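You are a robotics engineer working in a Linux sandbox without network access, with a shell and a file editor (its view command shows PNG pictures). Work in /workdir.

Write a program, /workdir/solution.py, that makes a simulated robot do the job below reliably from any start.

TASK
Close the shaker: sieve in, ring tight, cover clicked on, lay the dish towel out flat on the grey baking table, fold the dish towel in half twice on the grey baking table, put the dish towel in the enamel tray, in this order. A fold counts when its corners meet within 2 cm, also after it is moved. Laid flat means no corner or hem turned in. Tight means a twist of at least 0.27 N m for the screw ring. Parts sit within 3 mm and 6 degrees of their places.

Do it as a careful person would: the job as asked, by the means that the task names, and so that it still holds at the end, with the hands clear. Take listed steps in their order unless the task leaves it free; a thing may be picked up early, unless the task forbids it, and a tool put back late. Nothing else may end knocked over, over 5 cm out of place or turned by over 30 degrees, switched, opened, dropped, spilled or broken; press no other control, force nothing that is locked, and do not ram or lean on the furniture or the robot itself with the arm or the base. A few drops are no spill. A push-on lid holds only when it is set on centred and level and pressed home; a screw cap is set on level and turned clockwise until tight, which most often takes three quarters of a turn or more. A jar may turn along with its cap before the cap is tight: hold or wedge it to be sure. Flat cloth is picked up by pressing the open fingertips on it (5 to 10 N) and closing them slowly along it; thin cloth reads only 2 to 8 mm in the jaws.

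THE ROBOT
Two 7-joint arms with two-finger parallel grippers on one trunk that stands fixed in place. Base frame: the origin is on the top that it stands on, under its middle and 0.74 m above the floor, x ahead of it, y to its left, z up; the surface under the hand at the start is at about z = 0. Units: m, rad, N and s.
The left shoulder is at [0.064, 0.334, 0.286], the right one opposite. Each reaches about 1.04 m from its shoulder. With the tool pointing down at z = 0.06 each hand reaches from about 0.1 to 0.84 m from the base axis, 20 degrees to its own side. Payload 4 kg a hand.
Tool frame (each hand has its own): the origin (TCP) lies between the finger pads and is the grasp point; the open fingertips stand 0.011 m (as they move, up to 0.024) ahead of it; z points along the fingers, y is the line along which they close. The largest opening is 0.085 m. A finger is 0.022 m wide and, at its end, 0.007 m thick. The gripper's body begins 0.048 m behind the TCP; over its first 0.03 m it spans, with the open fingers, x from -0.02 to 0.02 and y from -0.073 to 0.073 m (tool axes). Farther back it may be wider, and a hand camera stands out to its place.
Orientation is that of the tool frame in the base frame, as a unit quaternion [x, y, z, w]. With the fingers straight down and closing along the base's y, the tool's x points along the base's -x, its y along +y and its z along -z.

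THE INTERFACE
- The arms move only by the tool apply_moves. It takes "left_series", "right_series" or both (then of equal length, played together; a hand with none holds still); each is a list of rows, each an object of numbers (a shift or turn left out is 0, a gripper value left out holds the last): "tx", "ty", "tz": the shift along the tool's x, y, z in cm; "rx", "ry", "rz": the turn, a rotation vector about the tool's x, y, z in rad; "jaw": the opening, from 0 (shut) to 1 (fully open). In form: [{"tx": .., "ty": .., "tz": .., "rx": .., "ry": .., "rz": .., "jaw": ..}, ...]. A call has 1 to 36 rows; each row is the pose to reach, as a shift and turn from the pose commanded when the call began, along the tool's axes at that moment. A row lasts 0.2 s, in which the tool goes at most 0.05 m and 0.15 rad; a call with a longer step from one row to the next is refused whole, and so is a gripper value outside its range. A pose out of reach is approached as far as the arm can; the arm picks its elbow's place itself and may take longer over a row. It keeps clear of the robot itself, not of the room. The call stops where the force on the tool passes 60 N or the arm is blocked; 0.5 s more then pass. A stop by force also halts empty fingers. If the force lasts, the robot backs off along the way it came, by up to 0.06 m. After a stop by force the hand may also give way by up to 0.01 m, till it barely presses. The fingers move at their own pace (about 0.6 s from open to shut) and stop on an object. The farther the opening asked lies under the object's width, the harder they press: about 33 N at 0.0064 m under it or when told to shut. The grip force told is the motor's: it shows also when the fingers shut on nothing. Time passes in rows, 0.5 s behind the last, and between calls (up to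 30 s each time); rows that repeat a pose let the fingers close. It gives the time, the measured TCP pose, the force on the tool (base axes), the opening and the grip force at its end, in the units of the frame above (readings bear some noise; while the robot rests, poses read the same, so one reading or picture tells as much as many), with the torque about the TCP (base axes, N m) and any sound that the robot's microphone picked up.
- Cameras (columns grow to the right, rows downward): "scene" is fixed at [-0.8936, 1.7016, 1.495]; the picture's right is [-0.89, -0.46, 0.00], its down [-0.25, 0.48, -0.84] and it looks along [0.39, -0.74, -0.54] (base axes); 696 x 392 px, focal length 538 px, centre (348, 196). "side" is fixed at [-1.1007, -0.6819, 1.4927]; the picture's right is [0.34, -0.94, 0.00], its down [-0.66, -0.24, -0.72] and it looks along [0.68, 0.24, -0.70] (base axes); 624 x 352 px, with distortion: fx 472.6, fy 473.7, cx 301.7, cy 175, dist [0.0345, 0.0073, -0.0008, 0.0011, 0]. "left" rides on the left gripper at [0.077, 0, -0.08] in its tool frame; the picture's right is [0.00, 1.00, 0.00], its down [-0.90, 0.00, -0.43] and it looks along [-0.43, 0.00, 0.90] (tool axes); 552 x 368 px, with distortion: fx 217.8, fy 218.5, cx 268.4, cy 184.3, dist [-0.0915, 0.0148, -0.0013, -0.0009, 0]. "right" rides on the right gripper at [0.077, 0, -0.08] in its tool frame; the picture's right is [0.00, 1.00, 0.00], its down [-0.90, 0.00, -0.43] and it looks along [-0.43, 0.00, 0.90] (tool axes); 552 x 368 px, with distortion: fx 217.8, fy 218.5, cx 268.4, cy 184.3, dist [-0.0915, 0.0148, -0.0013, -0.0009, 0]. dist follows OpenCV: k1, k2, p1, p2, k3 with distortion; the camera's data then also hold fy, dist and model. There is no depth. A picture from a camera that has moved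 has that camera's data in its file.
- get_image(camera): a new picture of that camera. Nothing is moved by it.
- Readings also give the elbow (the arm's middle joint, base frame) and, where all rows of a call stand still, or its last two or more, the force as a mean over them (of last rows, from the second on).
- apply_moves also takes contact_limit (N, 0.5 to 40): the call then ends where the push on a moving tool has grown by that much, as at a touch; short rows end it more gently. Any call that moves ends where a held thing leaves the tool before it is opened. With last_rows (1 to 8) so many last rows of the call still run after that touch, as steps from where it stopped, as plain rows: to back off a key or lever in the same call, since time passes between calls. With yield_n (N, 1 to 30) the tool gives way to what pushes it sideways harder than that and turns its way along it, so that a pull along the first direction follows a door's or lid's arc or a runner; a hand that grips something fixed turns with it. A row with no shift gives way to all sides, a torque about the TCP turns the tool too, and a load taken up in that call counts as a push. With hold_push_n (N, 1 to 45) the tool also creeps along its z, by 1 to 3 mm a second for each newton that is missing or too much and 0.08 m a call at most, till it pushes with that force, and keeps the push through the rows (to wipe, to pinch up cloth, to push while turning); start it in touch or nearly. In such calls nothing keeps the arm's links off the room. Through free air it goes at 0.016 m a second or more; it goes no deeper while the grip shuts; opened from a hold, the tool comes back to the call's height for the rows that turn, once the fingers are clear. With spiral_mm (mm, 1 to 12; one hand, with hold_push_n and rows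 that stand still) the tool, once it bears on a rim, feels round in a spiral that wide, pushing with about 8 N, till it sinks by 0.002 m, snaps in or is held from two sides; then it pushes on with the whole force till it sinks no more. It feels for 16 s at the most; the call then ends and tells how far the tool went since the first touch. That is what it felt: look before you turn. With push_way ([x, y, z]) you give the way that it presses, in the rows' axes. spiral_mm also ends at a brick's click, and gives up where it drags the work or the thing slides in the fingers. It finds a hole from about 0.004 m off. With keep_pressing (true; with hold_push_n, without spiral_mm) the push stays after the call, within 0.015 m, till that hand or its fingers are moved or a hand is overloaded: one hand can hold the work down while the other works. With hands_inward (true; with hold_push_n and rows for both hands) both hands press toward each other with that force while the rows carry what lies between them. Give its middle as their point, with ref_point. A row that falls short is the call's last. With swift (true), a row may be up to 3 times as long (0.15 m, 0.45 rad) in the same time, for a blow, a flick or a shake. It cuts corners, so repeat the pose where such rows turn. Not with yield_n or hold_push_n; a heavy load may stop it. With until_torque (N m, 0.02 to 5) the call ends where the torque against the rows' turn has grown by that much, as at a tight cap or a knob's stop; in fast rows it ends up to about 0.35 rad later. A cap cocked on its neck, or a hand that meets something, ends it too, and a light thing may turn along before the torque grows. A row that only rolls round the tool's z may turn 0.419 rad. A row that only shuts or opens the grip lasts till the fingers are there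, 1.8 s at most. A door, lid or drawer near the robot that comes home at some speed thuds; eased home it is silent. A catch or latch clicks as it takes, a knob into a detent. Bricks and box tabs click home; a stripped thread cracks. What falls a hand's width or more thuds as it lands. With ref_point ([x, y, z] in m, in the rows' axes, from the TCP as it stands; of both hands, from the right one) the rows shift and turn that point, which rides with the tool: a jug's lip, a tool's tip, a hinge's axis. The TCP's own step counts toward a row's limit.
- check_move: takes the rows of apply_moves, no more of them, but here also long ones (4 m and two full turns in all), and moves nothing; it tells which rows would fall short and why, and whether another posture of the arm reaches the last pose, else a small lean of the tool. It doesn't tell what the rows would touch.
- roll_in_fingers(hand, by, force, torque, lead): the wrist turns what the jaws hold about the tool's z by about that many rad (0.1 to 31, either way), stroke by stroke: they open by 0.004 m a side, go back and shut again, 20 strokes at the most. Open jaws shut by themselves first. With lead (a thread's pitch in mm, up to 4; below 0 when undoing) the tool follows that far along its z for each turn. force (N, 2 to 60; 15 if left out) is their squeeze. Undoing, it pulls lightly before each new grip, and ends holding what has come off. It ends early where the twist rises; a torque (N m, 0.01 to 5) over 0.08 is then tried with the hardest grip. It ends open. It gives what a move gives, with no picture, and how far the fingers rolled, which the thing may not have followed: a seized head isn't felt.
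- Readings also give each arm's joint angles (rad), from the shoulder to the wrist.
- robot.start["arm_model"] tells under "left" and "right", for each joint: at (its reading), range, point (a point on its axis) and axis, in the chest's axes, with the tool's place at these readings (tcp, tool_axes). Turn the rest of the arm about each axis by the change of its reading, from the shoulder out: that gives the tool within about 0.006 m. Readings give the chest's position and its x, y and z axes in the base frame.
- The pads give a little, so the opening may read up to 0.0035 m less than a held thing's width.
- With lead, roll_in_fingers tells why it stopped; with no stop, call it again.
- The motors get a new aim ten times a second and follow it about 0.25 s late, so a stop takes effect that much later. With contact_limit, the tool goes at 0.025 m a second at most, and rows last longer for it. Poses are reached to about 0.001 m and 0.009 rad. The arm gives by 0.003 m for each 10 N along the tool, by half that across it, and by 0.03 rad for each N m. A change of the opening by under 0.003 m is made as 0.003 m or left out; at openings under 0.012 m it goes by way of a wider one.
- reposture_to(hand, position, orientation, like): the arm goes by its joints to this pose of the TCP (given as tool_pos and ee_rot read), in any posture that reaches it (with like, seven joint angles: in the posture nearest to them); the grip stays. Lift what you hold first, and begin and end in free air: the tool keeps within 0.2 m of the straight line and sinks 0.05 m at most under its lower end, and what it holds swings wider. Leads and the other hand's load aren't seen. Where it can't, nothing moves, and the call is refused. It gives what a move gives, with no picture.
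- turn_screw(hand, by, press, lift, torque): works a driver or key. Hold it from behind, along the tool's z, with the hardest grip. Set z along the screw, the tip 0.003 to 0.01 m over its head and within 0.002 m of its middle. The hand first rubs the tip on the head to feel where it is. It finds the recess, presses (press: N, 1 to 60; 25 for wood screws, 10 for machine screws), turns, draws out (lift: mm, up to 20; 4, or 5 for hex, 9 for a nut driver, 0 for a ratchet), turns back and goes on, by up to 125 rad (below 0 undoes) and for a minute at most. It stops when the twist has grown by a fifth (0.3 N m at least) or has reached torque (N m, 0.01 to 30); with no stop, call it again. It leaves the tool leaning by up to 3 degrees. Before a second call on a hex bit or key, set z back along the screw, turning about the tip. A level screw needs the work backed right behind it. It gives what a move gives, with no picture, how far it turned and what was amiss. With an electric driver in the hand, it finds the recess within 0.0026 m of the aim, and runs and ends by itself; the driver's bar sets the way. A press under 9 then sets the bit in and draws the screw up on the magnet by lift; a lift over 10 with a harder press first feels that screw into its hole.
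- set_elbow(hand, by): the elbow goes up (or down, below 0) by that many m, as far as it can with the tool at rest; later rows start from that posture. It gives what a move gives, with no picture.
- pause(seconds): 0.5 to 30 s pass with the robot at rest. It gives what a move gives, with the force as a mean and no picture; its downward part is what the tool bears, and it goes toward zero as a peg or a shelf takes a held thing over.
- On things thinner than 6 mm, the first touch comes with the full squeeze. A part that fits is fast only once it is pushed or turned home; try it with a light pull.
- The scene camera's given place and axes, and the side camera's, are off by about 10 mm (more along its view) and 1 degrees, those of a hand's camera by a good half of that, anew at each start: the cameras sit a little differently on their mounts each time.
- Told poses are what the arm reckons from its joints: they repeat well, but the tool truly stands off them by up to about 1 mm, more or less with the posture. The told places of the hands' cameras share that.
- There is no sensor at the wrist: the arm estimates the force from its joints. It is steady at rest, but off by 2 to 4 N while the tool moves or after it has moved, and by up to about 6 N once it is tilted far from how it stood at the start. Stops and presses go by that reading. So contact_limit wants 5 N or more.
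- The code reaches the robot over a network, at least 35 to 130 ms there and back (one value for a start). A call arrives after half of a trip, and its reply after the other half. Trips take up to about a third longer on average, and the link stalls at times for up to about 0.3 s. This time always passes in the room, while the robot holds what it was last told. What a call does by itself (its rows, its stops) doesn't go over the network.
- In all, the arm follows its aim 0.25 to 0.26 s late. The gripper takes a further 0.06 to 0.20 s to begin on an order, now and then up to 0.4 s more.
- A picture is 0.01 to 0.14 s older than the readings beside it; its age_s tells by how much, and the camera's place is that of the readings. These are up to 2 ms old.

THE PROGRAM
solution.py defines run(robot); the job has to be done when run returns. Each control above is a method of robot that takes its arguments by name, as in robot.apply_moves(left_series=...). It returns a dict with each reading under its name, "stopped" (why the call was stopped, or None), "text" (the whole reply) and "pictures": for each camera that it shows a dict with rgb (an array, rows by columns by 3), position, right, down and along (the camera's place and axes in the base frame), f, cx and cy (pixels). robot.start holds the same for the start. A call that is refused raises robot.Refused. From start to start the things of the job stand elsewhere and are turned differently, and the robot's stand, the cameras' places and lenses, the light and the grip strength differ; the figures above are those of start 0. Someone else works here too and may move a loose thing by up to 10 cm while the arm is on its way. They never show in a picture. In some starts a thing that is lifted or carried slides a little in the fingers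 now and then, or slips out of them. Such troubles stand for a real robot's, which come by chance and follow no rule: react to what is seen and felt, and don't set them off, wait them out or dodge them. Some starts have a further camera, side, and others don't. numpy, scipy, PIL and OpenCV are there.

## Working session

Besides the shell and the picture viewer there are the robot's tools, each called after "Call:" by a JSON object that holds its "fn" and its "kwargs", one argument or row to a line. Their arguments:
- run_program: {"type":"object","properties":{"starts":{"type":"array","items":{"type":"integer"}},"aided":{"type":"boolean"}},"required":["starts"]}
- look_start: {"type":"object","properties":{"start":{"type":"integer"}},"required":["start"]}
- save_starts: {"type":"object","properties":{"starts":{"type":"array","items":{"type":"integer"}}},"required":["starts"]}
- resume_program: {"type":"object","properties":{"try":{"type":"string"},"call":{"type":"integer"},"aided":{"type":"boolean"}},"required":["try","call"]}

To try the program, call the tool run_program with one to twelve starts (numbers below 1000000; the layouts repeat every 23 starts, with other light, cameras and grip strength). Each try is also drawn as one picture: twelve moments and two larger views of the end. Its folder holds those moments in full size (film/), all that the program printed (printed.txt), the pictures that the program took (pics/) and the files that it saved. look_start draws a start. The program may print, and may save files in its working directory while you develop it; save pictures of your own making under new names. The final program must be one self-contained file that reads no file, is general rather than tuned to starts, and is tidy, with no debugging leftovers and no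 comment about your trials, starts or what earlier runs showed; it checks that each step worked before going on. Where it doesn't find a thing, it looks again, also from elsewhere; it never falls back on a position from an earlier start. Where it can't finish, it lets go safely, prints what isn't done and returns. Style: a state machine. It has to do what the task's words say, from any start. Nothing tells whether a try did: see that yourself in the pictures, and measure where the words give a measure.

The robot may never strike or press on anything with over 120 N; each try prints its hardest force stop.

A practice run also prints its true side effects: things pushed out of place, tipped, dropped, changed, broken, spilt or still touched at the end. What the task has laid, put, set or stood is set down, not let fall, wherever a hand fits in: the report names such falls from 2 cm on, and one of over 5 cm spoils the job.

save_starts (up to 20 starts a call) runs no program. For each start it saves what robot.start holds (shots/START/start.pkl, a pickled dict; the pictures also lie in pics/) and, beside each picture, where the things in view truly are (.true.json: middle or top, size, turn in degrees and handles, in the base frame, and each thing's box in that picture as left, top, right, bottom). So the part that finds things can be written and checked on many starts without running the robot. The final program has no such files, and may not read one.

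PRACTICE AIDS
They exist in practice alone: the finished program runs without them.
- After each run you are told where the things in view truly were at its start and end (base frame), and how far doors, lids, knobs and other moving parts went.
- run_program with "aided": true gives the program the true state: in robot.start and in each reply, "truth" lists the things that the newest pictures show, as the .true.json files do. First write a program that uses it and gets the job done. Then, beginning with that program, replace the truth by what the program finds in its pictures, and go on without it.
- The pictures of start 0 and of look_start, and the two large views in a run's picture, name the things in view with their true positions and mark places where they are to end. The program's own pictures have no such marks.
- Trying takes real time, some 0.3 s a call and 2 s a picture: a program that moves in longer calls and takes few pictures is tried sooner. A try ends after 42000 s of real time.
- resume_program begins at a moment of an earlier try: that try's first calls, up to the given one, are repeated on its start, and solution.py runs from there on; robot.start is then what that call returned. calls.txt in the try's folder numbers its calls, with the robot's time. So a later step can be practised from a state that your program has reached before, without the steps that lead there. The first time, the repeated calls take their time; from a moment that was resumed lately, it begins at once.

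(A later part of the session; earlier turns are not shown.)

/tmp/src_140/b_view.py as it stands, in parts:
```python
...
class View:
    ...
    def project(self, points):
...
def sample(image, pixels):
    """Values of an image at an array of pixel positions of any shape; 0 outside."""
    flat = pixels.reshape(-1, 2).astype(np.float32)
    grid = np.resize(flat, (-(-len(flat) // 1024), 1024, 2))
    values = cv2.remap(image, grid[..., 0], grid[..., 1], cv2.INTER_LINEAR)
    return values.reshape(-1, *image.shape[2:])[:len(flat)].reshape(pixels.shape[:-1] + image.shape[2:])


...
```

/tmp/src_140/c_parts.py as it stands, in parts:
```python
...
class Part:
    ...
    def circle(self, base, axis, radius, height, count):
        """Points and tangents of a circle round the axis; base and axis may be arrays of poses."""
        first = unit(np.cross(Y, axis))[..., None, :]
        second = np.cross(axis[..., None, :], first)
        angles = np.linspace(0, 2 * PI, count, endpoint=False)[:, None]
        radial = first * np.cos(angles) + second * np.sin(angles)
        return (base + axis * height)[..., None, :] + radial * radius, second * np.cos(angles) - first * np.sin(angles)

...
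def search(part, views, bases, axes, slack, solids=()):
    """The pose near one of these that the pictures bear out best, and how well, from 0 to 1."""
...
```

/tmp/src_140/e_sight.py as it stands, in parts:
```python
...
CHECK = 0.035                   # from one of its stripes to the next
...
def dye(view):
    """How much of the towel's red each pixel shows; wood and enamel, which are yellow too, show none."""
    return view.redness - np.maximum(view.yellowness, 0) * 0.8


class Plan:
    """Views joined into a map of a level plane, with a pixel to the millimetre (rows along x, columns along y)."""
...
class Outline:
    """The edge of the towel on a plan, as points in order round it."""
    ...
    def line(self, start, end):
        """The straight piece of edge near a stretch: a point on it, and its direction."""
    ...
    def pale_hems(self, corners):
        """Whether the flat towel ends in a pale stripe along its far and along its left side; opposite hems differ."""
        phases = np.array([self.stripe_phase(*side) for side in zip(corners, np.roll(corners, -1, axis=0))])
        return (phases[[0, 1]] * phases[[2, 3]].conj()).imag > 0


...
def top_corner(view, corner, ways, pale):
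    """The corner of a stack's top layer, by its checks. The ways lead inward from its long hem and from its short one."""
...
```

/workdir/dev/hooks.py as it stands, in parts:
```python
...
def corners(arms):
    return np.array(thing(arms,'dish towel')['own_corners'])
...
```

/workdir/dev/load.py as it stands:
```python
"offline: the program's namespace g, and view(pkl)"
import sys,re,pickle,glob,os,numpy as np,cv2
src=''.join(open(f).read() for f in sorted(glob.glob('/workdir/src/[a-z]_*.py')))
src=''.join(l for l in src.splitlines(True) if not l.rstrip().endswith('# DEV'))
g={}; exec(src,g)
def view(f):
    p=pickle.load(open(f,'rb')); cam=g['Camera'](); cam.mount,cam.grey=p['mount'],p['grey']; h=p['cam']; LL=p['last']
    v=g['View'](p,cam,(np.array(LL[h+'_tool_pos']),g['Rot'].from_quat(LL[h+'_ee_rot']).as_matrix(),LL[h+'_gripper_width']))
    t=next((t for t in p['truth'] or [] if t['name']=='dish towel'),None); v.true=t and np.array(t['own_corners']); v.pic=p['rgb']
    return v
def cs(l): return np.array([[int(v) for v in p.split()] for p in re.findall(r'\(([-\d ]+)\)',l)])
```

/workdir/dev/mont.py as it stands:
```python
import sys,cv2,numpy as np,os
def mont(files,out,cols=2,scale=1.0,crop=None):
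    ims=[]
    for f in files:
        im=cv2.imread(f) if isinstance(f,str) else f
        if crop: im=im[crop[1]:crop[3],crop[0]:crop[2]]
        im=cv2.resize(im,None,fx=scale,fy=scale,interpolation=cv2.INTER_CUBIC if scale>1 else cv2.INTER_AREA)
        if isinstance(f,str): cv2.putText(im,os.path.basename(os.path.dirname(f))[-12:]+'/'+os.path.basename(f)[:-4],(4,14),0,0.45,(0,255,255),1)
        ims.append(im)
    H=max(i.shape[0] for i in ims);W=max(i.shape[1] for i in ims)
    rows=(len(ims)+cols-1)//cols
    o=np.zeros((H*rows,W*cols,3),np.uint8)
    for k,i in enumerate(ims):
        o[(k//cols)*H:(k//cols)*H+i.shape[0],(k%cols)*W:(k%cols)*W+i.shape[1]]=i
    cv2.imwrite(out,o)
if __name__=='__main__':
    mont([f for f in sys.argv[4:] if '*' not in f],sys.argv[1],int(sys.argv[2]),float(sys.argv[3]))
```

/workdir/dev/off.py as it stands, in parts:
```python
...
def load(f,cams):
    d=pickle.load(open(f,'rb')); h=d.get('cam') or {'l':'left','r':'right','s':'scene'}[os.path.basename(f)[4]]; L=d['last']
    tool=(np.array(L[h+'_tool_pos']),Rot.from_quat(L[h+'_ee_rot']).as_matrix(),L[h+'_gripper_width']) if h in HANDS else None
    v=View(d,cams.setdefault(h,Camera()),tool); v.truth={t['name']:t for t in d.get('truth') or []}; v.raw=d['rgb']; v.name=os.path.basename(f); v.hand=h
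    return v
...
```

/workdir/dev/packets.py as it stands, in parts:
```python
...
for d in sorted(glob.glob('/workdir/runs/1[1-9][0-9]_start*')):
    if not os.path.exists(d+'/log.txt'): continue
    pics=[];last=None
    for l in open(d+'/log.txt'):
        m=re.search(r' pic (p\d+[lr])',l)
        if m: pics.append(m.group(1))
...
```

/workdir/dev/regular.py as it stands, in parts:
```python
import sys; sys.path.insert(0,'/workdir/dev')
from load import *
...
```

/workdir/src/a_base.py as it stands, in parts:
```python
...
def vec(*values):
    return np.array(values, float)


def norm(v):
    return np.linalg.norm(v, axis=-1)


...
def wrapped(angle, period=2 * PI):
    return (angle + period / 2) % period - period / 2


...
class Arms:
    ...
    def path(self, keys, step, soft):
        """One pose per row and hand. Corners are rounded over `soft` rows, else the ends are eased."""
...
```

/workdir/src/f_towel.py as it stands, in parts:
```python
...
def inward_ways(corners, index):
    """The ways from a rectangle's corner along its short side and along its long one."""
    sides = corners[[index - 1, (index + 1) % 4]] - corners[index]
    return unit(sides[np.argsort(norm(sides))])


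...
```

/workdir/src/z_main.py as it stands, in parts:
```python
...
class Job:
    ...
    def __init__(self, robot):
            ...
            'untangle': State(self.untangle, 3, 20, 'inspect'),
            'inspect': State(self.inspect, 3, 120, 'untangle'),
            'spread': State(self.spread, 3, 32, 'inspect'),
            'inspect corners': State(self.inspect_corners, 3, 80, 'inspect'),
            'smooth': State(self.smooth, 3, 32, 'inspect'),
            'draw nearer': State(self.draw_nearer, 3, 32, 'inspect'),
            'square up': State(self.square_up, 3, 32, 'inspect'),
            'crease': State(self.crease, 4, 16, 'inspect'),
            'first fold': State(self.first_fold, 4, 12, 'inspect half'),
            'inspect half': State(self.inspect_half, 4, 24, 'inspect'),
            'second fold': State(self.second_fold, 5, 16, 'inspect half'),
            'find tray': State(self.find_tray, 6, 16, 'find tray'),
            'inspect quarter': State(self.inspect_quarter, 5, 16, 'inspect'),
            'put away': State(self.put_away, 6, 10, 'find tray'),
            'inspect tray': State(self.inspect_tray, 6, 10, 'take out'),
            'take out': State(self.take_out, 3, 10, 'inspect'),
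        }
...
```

View /tmp/a.png

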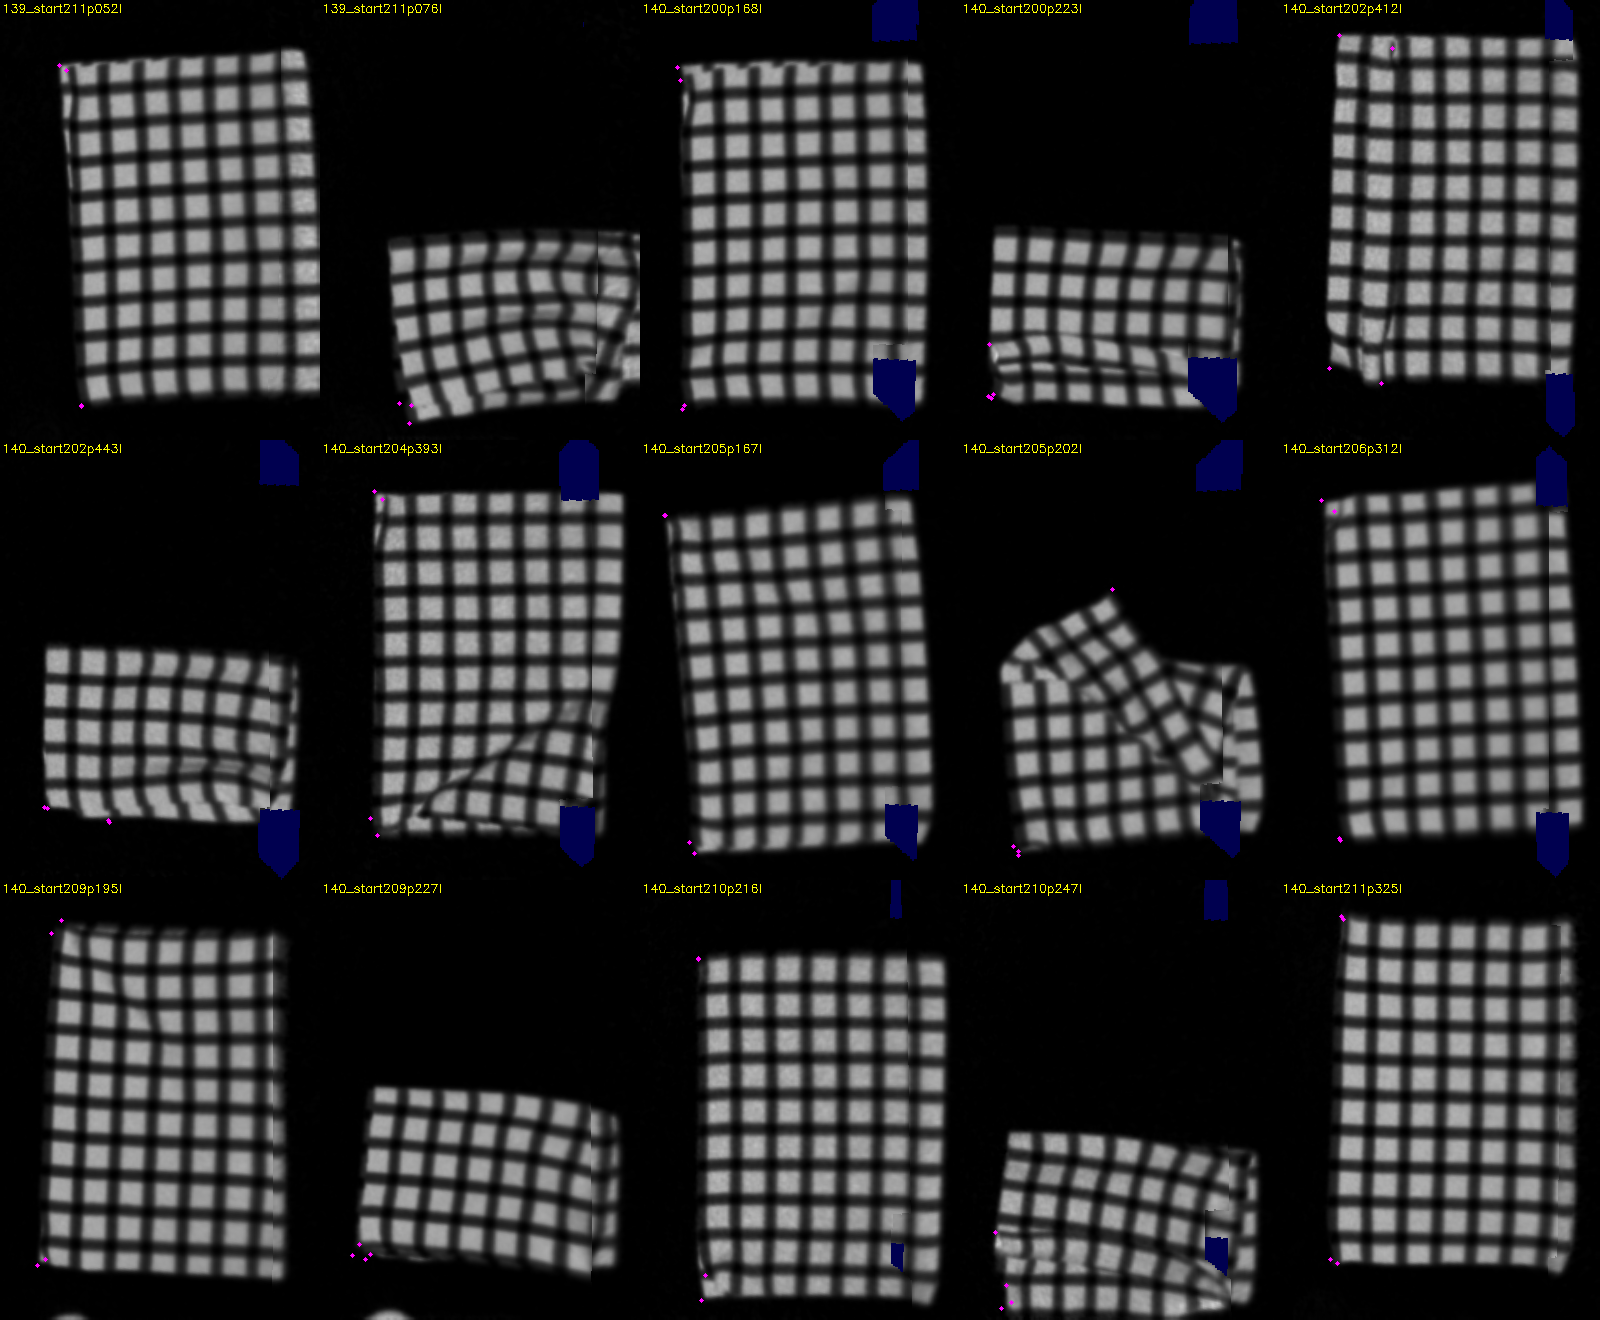

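```bash
cd /workdir; cat > dev/match.py <<'E'
import sys; sys.path.insert(0,'/workdir/dev')
from load import *
from mont import mont
globals().update({k:v for k,v in g.items() if not k.startswith('__')})
def cases(runs):
    for d in runs:
        pics=[];pale=None;state=None;seen=set();lastg=None
        for l in open(d+'/log.txt'):
            m=re.search(r' pic (p\d+[lr])',l)
            if m: pics.append(d+'/'+m.group(1)+'.pkl')
            if l.startswith('STATE'):
                state=' '.join(l.split()[1:3])
                if state.startswith('crease'):
                    o=Outline(Plan([view(p) for p in pics[-2:]],vec(0.48,0,0),(0.25,0.38))); pale=o.pale_hems(o.corners((0.012,0.07)))
            if l.startswith('RECT') and state=='inspect half' and pale is not None:
                c=np.c_[np.array(eval(l.split('RECT ')[1].split(' sides')[0]))/1000,np.zeros(4)]
                v=view(pics[-2]); key=tuple(np.round(v.true.ravel(),3))
                if key in seen or norm(c[0]-c[2])>0.45: continue
                seen.add(key)
                for far in (0,1):
                    i=np.argmax(c@(2*far-1,1,0)); yield d,'half%d'%far,v,c[i],inward_ways(c,i)[::-1],pale^np.array([not far,True])
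            if l.startswith('STAGGER') and pale is not None:
                parts=re.findall(r'\[\[.*?\]\]|\[[^\[\]]*\]',l)
                yield d,'quarter'+l.split()[1],view(pics[-1]),np.array(eval(parts[1]))/1000,np.array(eval(parts[2])),pale
def patch(v,corner,ways,lo=-0.025,hi=0.09):
    s=np.arange(lo,hi,0.001); return sample(dye(v),v.project(corner+s[:,None,None]*ways[0]+s[:,None]*ways[1]))
if __name__=='__main__':
  ims=[]
  for d,kind,v,corner,ways,pale in cases(['/workdir/runs/139_start211']+sorted(glob.glob('/workdir/runs/140_*'))):
    h=0.006 if 'half' in kind else 0.01
    top=top_corner(v,corner+ways.sum(0)*0.008+Z*h,ways,pale)
    D=patch(v,top,ways)
    s=np.arange(-0.005,0.075,0.001); st=np.where(pale,0.003,(0.024,0.03))
    red=[np.clip((np.abs(wrapped(s-x,CHECK))-0.0058)/0.003+0.5,0,1) for x in st]; ideal=np.outer(*red).astype(np.float32)
    sc=np.zeros((3,3))
    for i,a in enumerate((5,22,40)):
        for j,b in enumerate((5,22,40)):
            T=ideal[a+5:a+35,b+5:b+35]; S=D[a+25-4:a+55+4,b+25-4:b+55+4]
            sc[i,j]=cv2.matchTemplate(S.astype(np.float32),T,cv2.TM_CCOEFF_NORMED).max()
    near=v.true[norm(v.true-corner)<0.1]; rel=(near-top)
    print(os.path.basename(d),kind,pale*1,'min %.2f'%sc.min(),np.round(sc.ravel()*100).astype(int).tolist(),'true',[(*np.round(ways@r*1000).astype(int).tolist(),int(p[2]*1000)) for r,p in zip(rel,near)])
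    im=cv2.cvtColor(np.clip(D*200,0,255).astype(np.uint8),cv2.COLOR_GRAY2BGR); im=cv2.resize(im,None,fx=2,fy=2)
    cv2.line(im,(50,50),(50,230),(0,255,0)); cv2.line(im,(50,50),(230,50),(0,255,0))
    for r in rel: q=(ways@r*2000+50).astype(int); cv2.circle(im,(int(q[1]),int(q[0])),3,(255,0,255),-1)
    cv2.putText(im,d[-3:]+kind+' %.2f'%sc.min(),(2,12),0,0.45,(0,255,255),1); ims.append(im)
  mont(ims,'/tmp/a.png',7,1.0)
E
time python3 dev/match.py
```

```text
139_start211 half0 [1 1] min 0.92 [92, 93, 94, 93, 96, 96, 93, 95, 93] true [(4, 3, 12), (3, 3, 1)]
139_start211 half1 [0 1] min 0.92 [92, 95, 96, 92, 97, 97, 93, 95, 96] true [(-4, -5, 1), (1, 2, 10)]
139_start211 quarterleft [0 0] min 0.28 [83, 79, 79, 45, 51, 33, 39, 46, 28] true [(7, -13, 3), (7, -13, 1), (4, -2, 19), (-15, -6, 12)]
139_start211 quarterright [0 0] min 0.84 [94, 91, 93, 93, 91, 90, 88, 86, 84] true [(4, -10, 7), (5, -12, 5), (-2, 1, 17), (-19, -2, 11)]
140_start200 half0 [1 1] min 0.78 [90, 87, 78, 93, 89, 80, 87, 85, 81] true [(3, -3, 10), (7, -1, 1)]
140_start200 half1 [0 1] min 0.84 [84, 94, 96, 88, 95, 96, 93, 96, 96] true [(-6, -3, 4), (7, 0, 11)]
140_start200 quarterleft [0 0] min -0.13 [17, 40, 28, 5, 4, -13, 5, 0, -12] true [(-47, -2, 3), (-43, 0, 1), (7, -5, 12), (-45, -5, 5)]
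140_start200 quarterright [0 0] min 0.92 [92, 94, 97, 97, 97, 98, 96, 96, 97] true [(-8, -3, 7), (-2, -3, 5), (3, 2, 25), (-7, -2, 13)]
140_start202 half0 [1 1] min 0.41 [41, 93, 96, 61, 91, 96, 49, 76, 95] true [(4, 21, 11), (17, -31, 1)]
140_start202 half1 [0 1] min 0.85 [85, 86, 95, 94, 87, 95, 96, 86, 95] true [(-2, -24, 1), (10, 29, 7)]
140_start202 quarterleft [0 0] min 0.93 [95, 93, 95, 97, 97, 98, 95, 97, 97] true [(-12, 67, 8), (2, 1, 1), (1, 4, 14), (-11, 66, 10)]
140_start202 quarterright [0 0] min 0.92 [92, 93, 96, 96, 96, 98, 94, 94, 97] true [(-9, 64, 9), (3, -6, 13), (2, 6, 19), (-7, 68, 10)]
140_start204 half0 [1 1] min -0.07 [32, 36, 34, 28, 36, 18, 12, -5, -7] true [(18, -18, 31), (2, -11, 10)]
140_start204 half1 [0 1] min 0.79 [79, 95, 96, 91, 97, 97, 94, 96, 96] true [(-8, 1, 1), (0, 9, 18)]
140_start205 half0 [0 1] min 0.89 [89, 93, 92, 92, 95, 94, 92, 93, 94] true [(-5, 4, 4), (7, 0, 7)]
140_start205 half1 [1 1] min 0.86 [86, 93, 93, 87, 95, 95, 89, 92, 91] true [(5, -1, 11), (5, -2, 1)]
140_start206 half0 [1 1] min 0.90 [91, 92, 92, 93, 93, 94, 92, 92, 90] true [(9, -3, 12), (7, -2, 2)]
140_start206 half1 [0 1] min 0.82 [82, 94, 94, 93, 95, 95, 92, 94, 94] true [(-1, -1, 1), (11, 11, 27)]
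140_start209 half0 [0 1] min 0.90 [90, 96, 96, 94, 97, 97, 94, 96, 96] true [(-1, 1, 2), (4, 9, 16)]
140_start209 half1 [1 1] min 0.87 [92, 96, 95, 90, 94, 96, 87, 89, 91] true [(9, -28, 28), (-4, -19, 1)]
140_start209 quarterleft [1 0] min 0.82 [82, 87, 96, 95, 97, 97, 98, 96, 98] true [(-6, 0, 11), (5, 6, 24), (-9, 14, 2), (-4, 18, 11)]
140_start209 quarterright [1 0] min 0.89 [89, 92, 97, 96, 97, 97, 98, 97, 98] true [(-5, -4, 17), (5, 6, 25), (-7, -2, 5), (-5, 4, 14)]
140_start210 half0 [0 1] min 0.76 [76, 91, 91, 93, 93, 92, 93, 94, 94] true [(-11, 3, 6), (15, 6, 3)]
140_start210 half1 [1 1] min 0.91 [91, 95, 95, 93, 95, 96, 94, 95, 95] true [(7, 2, 7), (8, 2, 1)]
140_start210 quarterleft [1 0] min 0.70 [96, 97, 98, 94, 93, 94, 70, 74, 77] true [(16, -22, 2), (93, -24, 13), (22, -12, 5), (40, -16, 2)]
140_start210 quarterright [1 0] min 0.54 [84, 56, 54, 85, 65, 63, 90, 83, 75] true [(-52, -1, 5), (29, 1, 16), (-43, 11, 7), (-31, 9, 7)]
140_start211 half0 [0 1] min 0.92 [92, 95, 95, 97, 97, 96, 96, 95, 97] true [(-3, 9, 1), (0, 2, 19)]
140_start211 half1 [1 1] min 0.84 [84, 95, 95, 90, 95, 97, 92, 96, 96] true [(5, 5, 18), (8, 7, 6)]
real	0m4.387s
user	0m5.621s
sys	0m0.405s
```

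View /tmp/a.png

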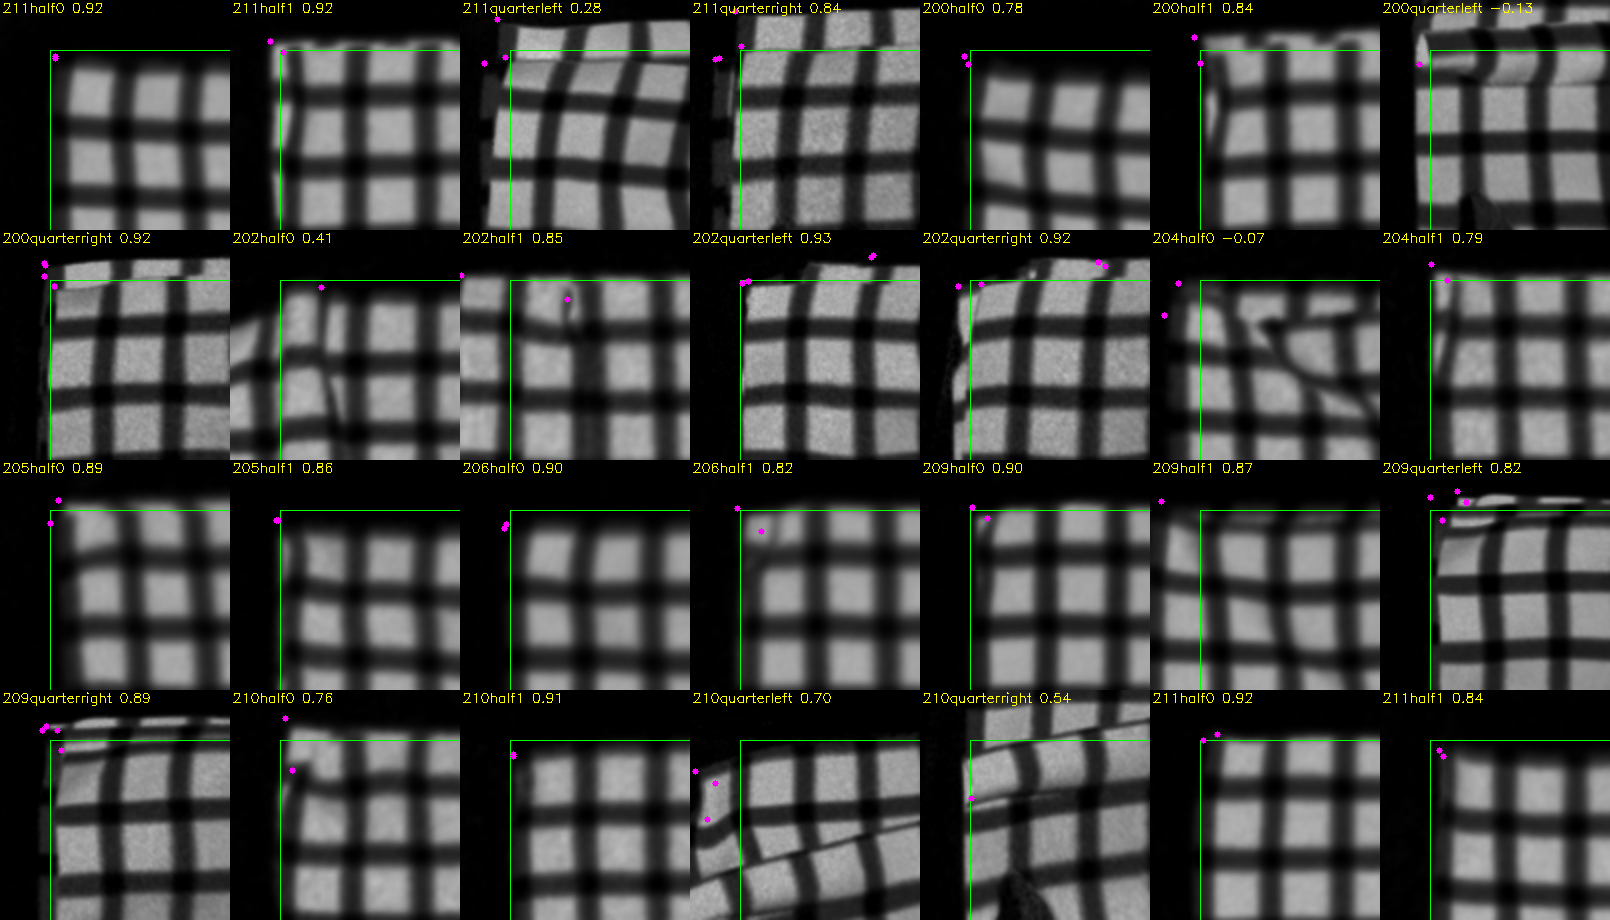

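```bash
cd /workdir; python3 - <<'E'
import pickle,glob,numpy as np
last={}
for f in sorted(glob.glob('runs/140_start205/p*.pkl')):
    p=pickle.load(open(f,'rb'))
    for t in p['truth'] or []:
        if t['name']=='dish towel' : continue
        c=np.array(t.get('centre',[0,0,0]))
        if t['name'] in last and np.abs(c-last[t['name']][0]).max()>0.003: print(last[t['name']][1][-10:],f[-10:],p['last']['time'],t['name'],last[t['name']][0],c)
        last[t['name']]=c,f
E
grep -E "STATE|tail|FAILED|hem " runs/140_start208/log.txt | cut -c1-130 | head -70
```

```text
/p189l.pkl /p191l.pkl 300.5 sieve top [0.264 0.209 0.018] [0.264 0.213 0.018]
/p191l.pkl /p198l.pkl 312.4 sieve top [0.264 0.213 0.018] [0.256 0.234 0.018]
/p191l.pkl /p198l.pkl 312.4 screw ring [0.094 0.227 0.02 ] [0.088 0.227 0.02 ]
/p191l.pkl /p198l.pkl 312.4 shaker can [0.195 0.125 0.055] [0.191 0.127 0.055]
/p191l.pkl /p198l.pkl 312.4 small drying board [0.135 0.16  0.006] [0.129 0.161 0.006]
/p333r.pkl /p341l.pkl 552.8 sieve top [0.256 0.234 0.018] [0.254 0.245 0.016]
/p333r.pkl /p341l.pkl 552.8 screw ring [0.088 0.227 0.02 ] [0.081 0.226 0.02 ]
/p333r.pkl /p341l.pkl 552.8 dust cover [0.098 0.053 0.016] [0.095 0.049 0.015]
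/p333r.pkl /p341l.pkl 552.8 shaker can [0.191 0.127 0.055] [0.186 0.129 0.055]
/p333r.pkl /p341l.pkl 552.8 small drying board [0.129 0.161 0.006] [0.124 0.161 0.006]
/p345r.pkl /p351l.pkl 562.4 sieve top [0.254 0.245 0.016] [0.241 0.256 0.018]
/p345r.pkl /p351l.pkl 562.4 screw ring [0.081 0.226 0.02 ] [0.075 0.227 0.02 ]
/p345r.pkl /p351l.pkl 562.4 shaker can [0.186 0.129 0.055] [0.183 0.133 0.055]
/p345r.pkl /p351l.pkl 562.4 small drying board [0.124 0.161 0.006] [0.119 0.163 0.006]
/p394r.pkl /p400l.pkl 615.2 sieve top [0.241 0.256 0.018] [0.227 0.257 0.022]
STATE turn to towel call 0 t 0.0
STATE untangle call 3 t 17.8
tail [0.484, 0.093, 0.0] 1.6515 length 0.4919
tail [0.392, -0.173, 0.0] 1.9167 length 0.5776
FAILED untangle stopped in row 15 (left hand): the held thing left the tool; the commanded pose is now the measured one
STATE inspect call 51 t 95.8
hem [0.418, -0.217, 0.0] [0.492, 0.226, 0.0] len 0.449 straight -0.25 bare 0.51 blunt 0.43 -> -0.67 - 0.0
hem [0.528, -0.286, 0.0] [0.492, 0.226, 0.0] len 0.513 straight -0.61 bare 0.19 blunt 0.55 -> -1.21 - 0.0
hem [0.559, -0.22, 0.0] [0.492, 0.226, 0.0] len 0.451 straight -0.77 bare 0.97 blunt 0.60 -> -1.12 - 0.0
STATE untangle call 54 t 98.2
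tail [0.512, -0.139, 0.0] 1.766 length 0.5422
tail [0.438, 0.173, 0.0] 1.374 length 0.5722
STATE inspect call 101 t 180.8
STATE untangle call 104 t 183.1
tail [0.482, -0.147, 0.0] 1.5218 length 0.5463
tail [0.442, 0.104, 0.0] 1.5703 length 0.5032
STATE inspect call 158 t 276.8
hem [0.626, -0.228, 0.0] [0.653, 0.222, 0.0] len 0.451 straight -0.37 bare 1.00 blunt 0.66 -> -0.76 - 0.6
hem [0.626, -0.228, 0.0] [0.362, 0.131, 0.0] len 0.446 straight 0.76 bare 0.69 blunt 0.70 -> 0.14 - 0.3
STATE untangle call 162 t 283.3
tail [0.586, 0.088, 0.0] 1.8272 length 0.4989
tail [0.523, -0.077, 0.0] 1.7093 length 0.4811
STATE inspect call 204 t 364.6
hem [0.422, -0.169, 0.0] [0.633, 0.2, 0.0] len 0.425 straight 0.39 bare 0.00 blunt 0.67 -> -0.67 - 0.3
hem [0.566, -0.285, 0.0] [0.633, 0.2, 0.0] len 0.490 straight -0.03 bare 0.88 blunt 0.19 -> 0.21 - 0.6
hem [0.566, -0.285, 0.0] [0.522, 0.198, 0.0] len 0.485 straight -0.31 bare 0.00 blunt 0.46 -> -0.80 - 0.3
hem [0.611, -0.27, 0.0] [0.633, 0.2, 0.0] len 0.471 straight -0.19 bare 1.00 blunt 0.01 -> 0.18 - 0.6
hem [0.611, -0.27, 0.0] [0.522, 0.198, 0.0] len 0.476 straight -0.23 bare 0.29 blunt 0.28 -> -0.45 - 0.3
STATE untangle call 207 t 366.8
tail [0.505, -0.091, 0.0] 1.6094 length 0.493
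tail [0.539, 0.147, 0.0] 1.7224 length 0.5519
STATE inspect call 248 t 444.4
hem [0.414, -0.119, 0.0] [0.589, 0.305, 0.0] len 0.459 straight -0.32 bare 0.00 blunt 0.73 -> -1.24 - 0.3
hem [0.598, -0.28, 0.0] [0.363, 0.124, 0.0] len 0.467 straight 0.90 bare 0.06 blunt 0.66 -> 0.13 - 0.3
STATE untangle call 251 t 447.4
tail [0.607, 0.121, 0.0] 1.7467 length 0.5393
tail [0.473, -0.136, 0.0] 1.5492 length 0.535
STATE inspect call 292 t 524.8
hem [0.446, -0.164, 0.0] [0.597, 0.282, 0.0] len 0.471 straight -0.34 bare 0.00 blunt 0.63 -> -1.08 - 0.3
hem [0.563, -0.297, 0.0] [0.415, 0.12, 0.0] len 0.442 straight -0.29 bare 0.31 blunt 0.69 -> -1.11 - 0.3
STATE untangle call 295 t 527.1
tail [0.505, 0.162, 0.0] 1.1806 length 0.5616
STATE inspect call 321 t 577.0
hem [0.417, -0.137, 0.0] [0.593, 0.312, 0.0] len 0.482 straight -0.61 bare 0.06 blunt 0.72 -> -1.34 - 0.3
hem [0.593, -0.276, 0.0] [0.387, 0.155, 0.0] len 0.478 straight 0.87 bare 0.12 blunt 0.75 -> 0.11 - 0.3
hem [0.593, -0.276, 0.0] [0.375, 0.089, 0.0] len 0.425 straight 0.97 bare 0.44 blunt 0.66 -> 0.14 - 0.3
STATE untangle call 324 t 579.3
tail [0.478, -0.147, 0.0] 1.2119 length 0.5476
tail [0.451, 0.163, 0.0] 1.1884 length 0.5607
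STATE inspect call 364 t 658.4
```

```bash
cd /workdir/runs; python3 ../dev/mont.py /tmp/a.png 4 1.0 140_start208/p102l.png 140_start208/p160l.png 140_start208/p205l.png 140_start208/p249l.png 140_start208/p293l.png 140_start208/p322l.png $(ls 140_start208/p*l.png | tail -1) 2>&1 | tail -1; ls 140_start208 | grep -E "map" | tr '\n' ' '; grep -A4 "STATE inspect call" 140_start208/log.txt | grep GAPS | cut -c1-150; python3 ../dev/mont.py /tmp/a.png 3 0.7 140_start208/p10[0-9]map.png 140_start208/p161map.png 140_start208/p206map.png 140_start208/p250map.png 140_start208/p294map.png 140_start208/p323map.png
```

```text
p008map.png p020map.png p034map.png p054map.png p067map.png p081map.png p104map.png p117map.png p138map.png p162map.png p177map.png p191map.png p207map.png p221map.png p235map.png p251map.png p264map.png p279map.png p295map.png p308map.png p324map.png p337map.png p351map.png GAPS survey (449 -334 1) (460 -27 1) (495 233 1) (466 -171 1) 01:307 32:405 03:163 12:262 02:568 13:144 0.34
GAPS survey (636 -244 1) (461 142 1) (577 313 13) (431 -56 1) 01:423 32:397 03:278 12:206 02:560 13:200 0.55
GAPS survey (565 -280 1) (599 55 1) (554 165 6) (444 -119 1) 01:336 32:304 03:201 12:118 02:445 13:233 0.44
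GAPS survey (588 -284 5) (386 101 5) (582 312 1) (450 -80 1) 01:434 32:413 03:246 12:288 02:596 13:192 0.57
GAPS survey (568 -300 10) (436 74 11) (581 277 19) (476 -125 2) 01:396 32:415 03:197 12:249 02:577 13:203 0.43
GAPS survey (586 -281 1) (397 129 12) (576 312 18) (444 -95 2) 01:451 32:428 03:234 12:256 02:593 13:229 0.55[ WARN:0@0.020] global loadsave.cpp:275 findDecoder imread_('140_start208/p161map.png'): can't open/read file: check file path/integrity
Traceback (most recent call last):
  File "/workdir/runs/../dev/mont.py", line 17, in <module>
    mont([f for f in sys.argv[4:] if '*' not in f],sys.argv[1],int(sys.argv[2]),float(sys.argv[3]))
    ~~~~^^^^^^^^^^^^^^^^^^^^^^^^^^^^^^^^^^^^^^^^^^^^^^^^^^^^^^^^^^^^^^^^^^^^^^^^^^^^^^^^^^^^^^^^^^^
  File "/workdir/runs/../dev/mont.py", line 7, in mont
    im=cv2.resize(im,None,fx=scale,fy=scale,interpolation=cv2.INTER_CUBIC if scale>1 else cv2.INTER_AREA)
cv2.error: OpenCV(4.12.0) /io/opencv/modules/imgproc/src/resize.cpp:4208: error: (-215:Assertion failed) !ssize.empty() in function 'resize'
```

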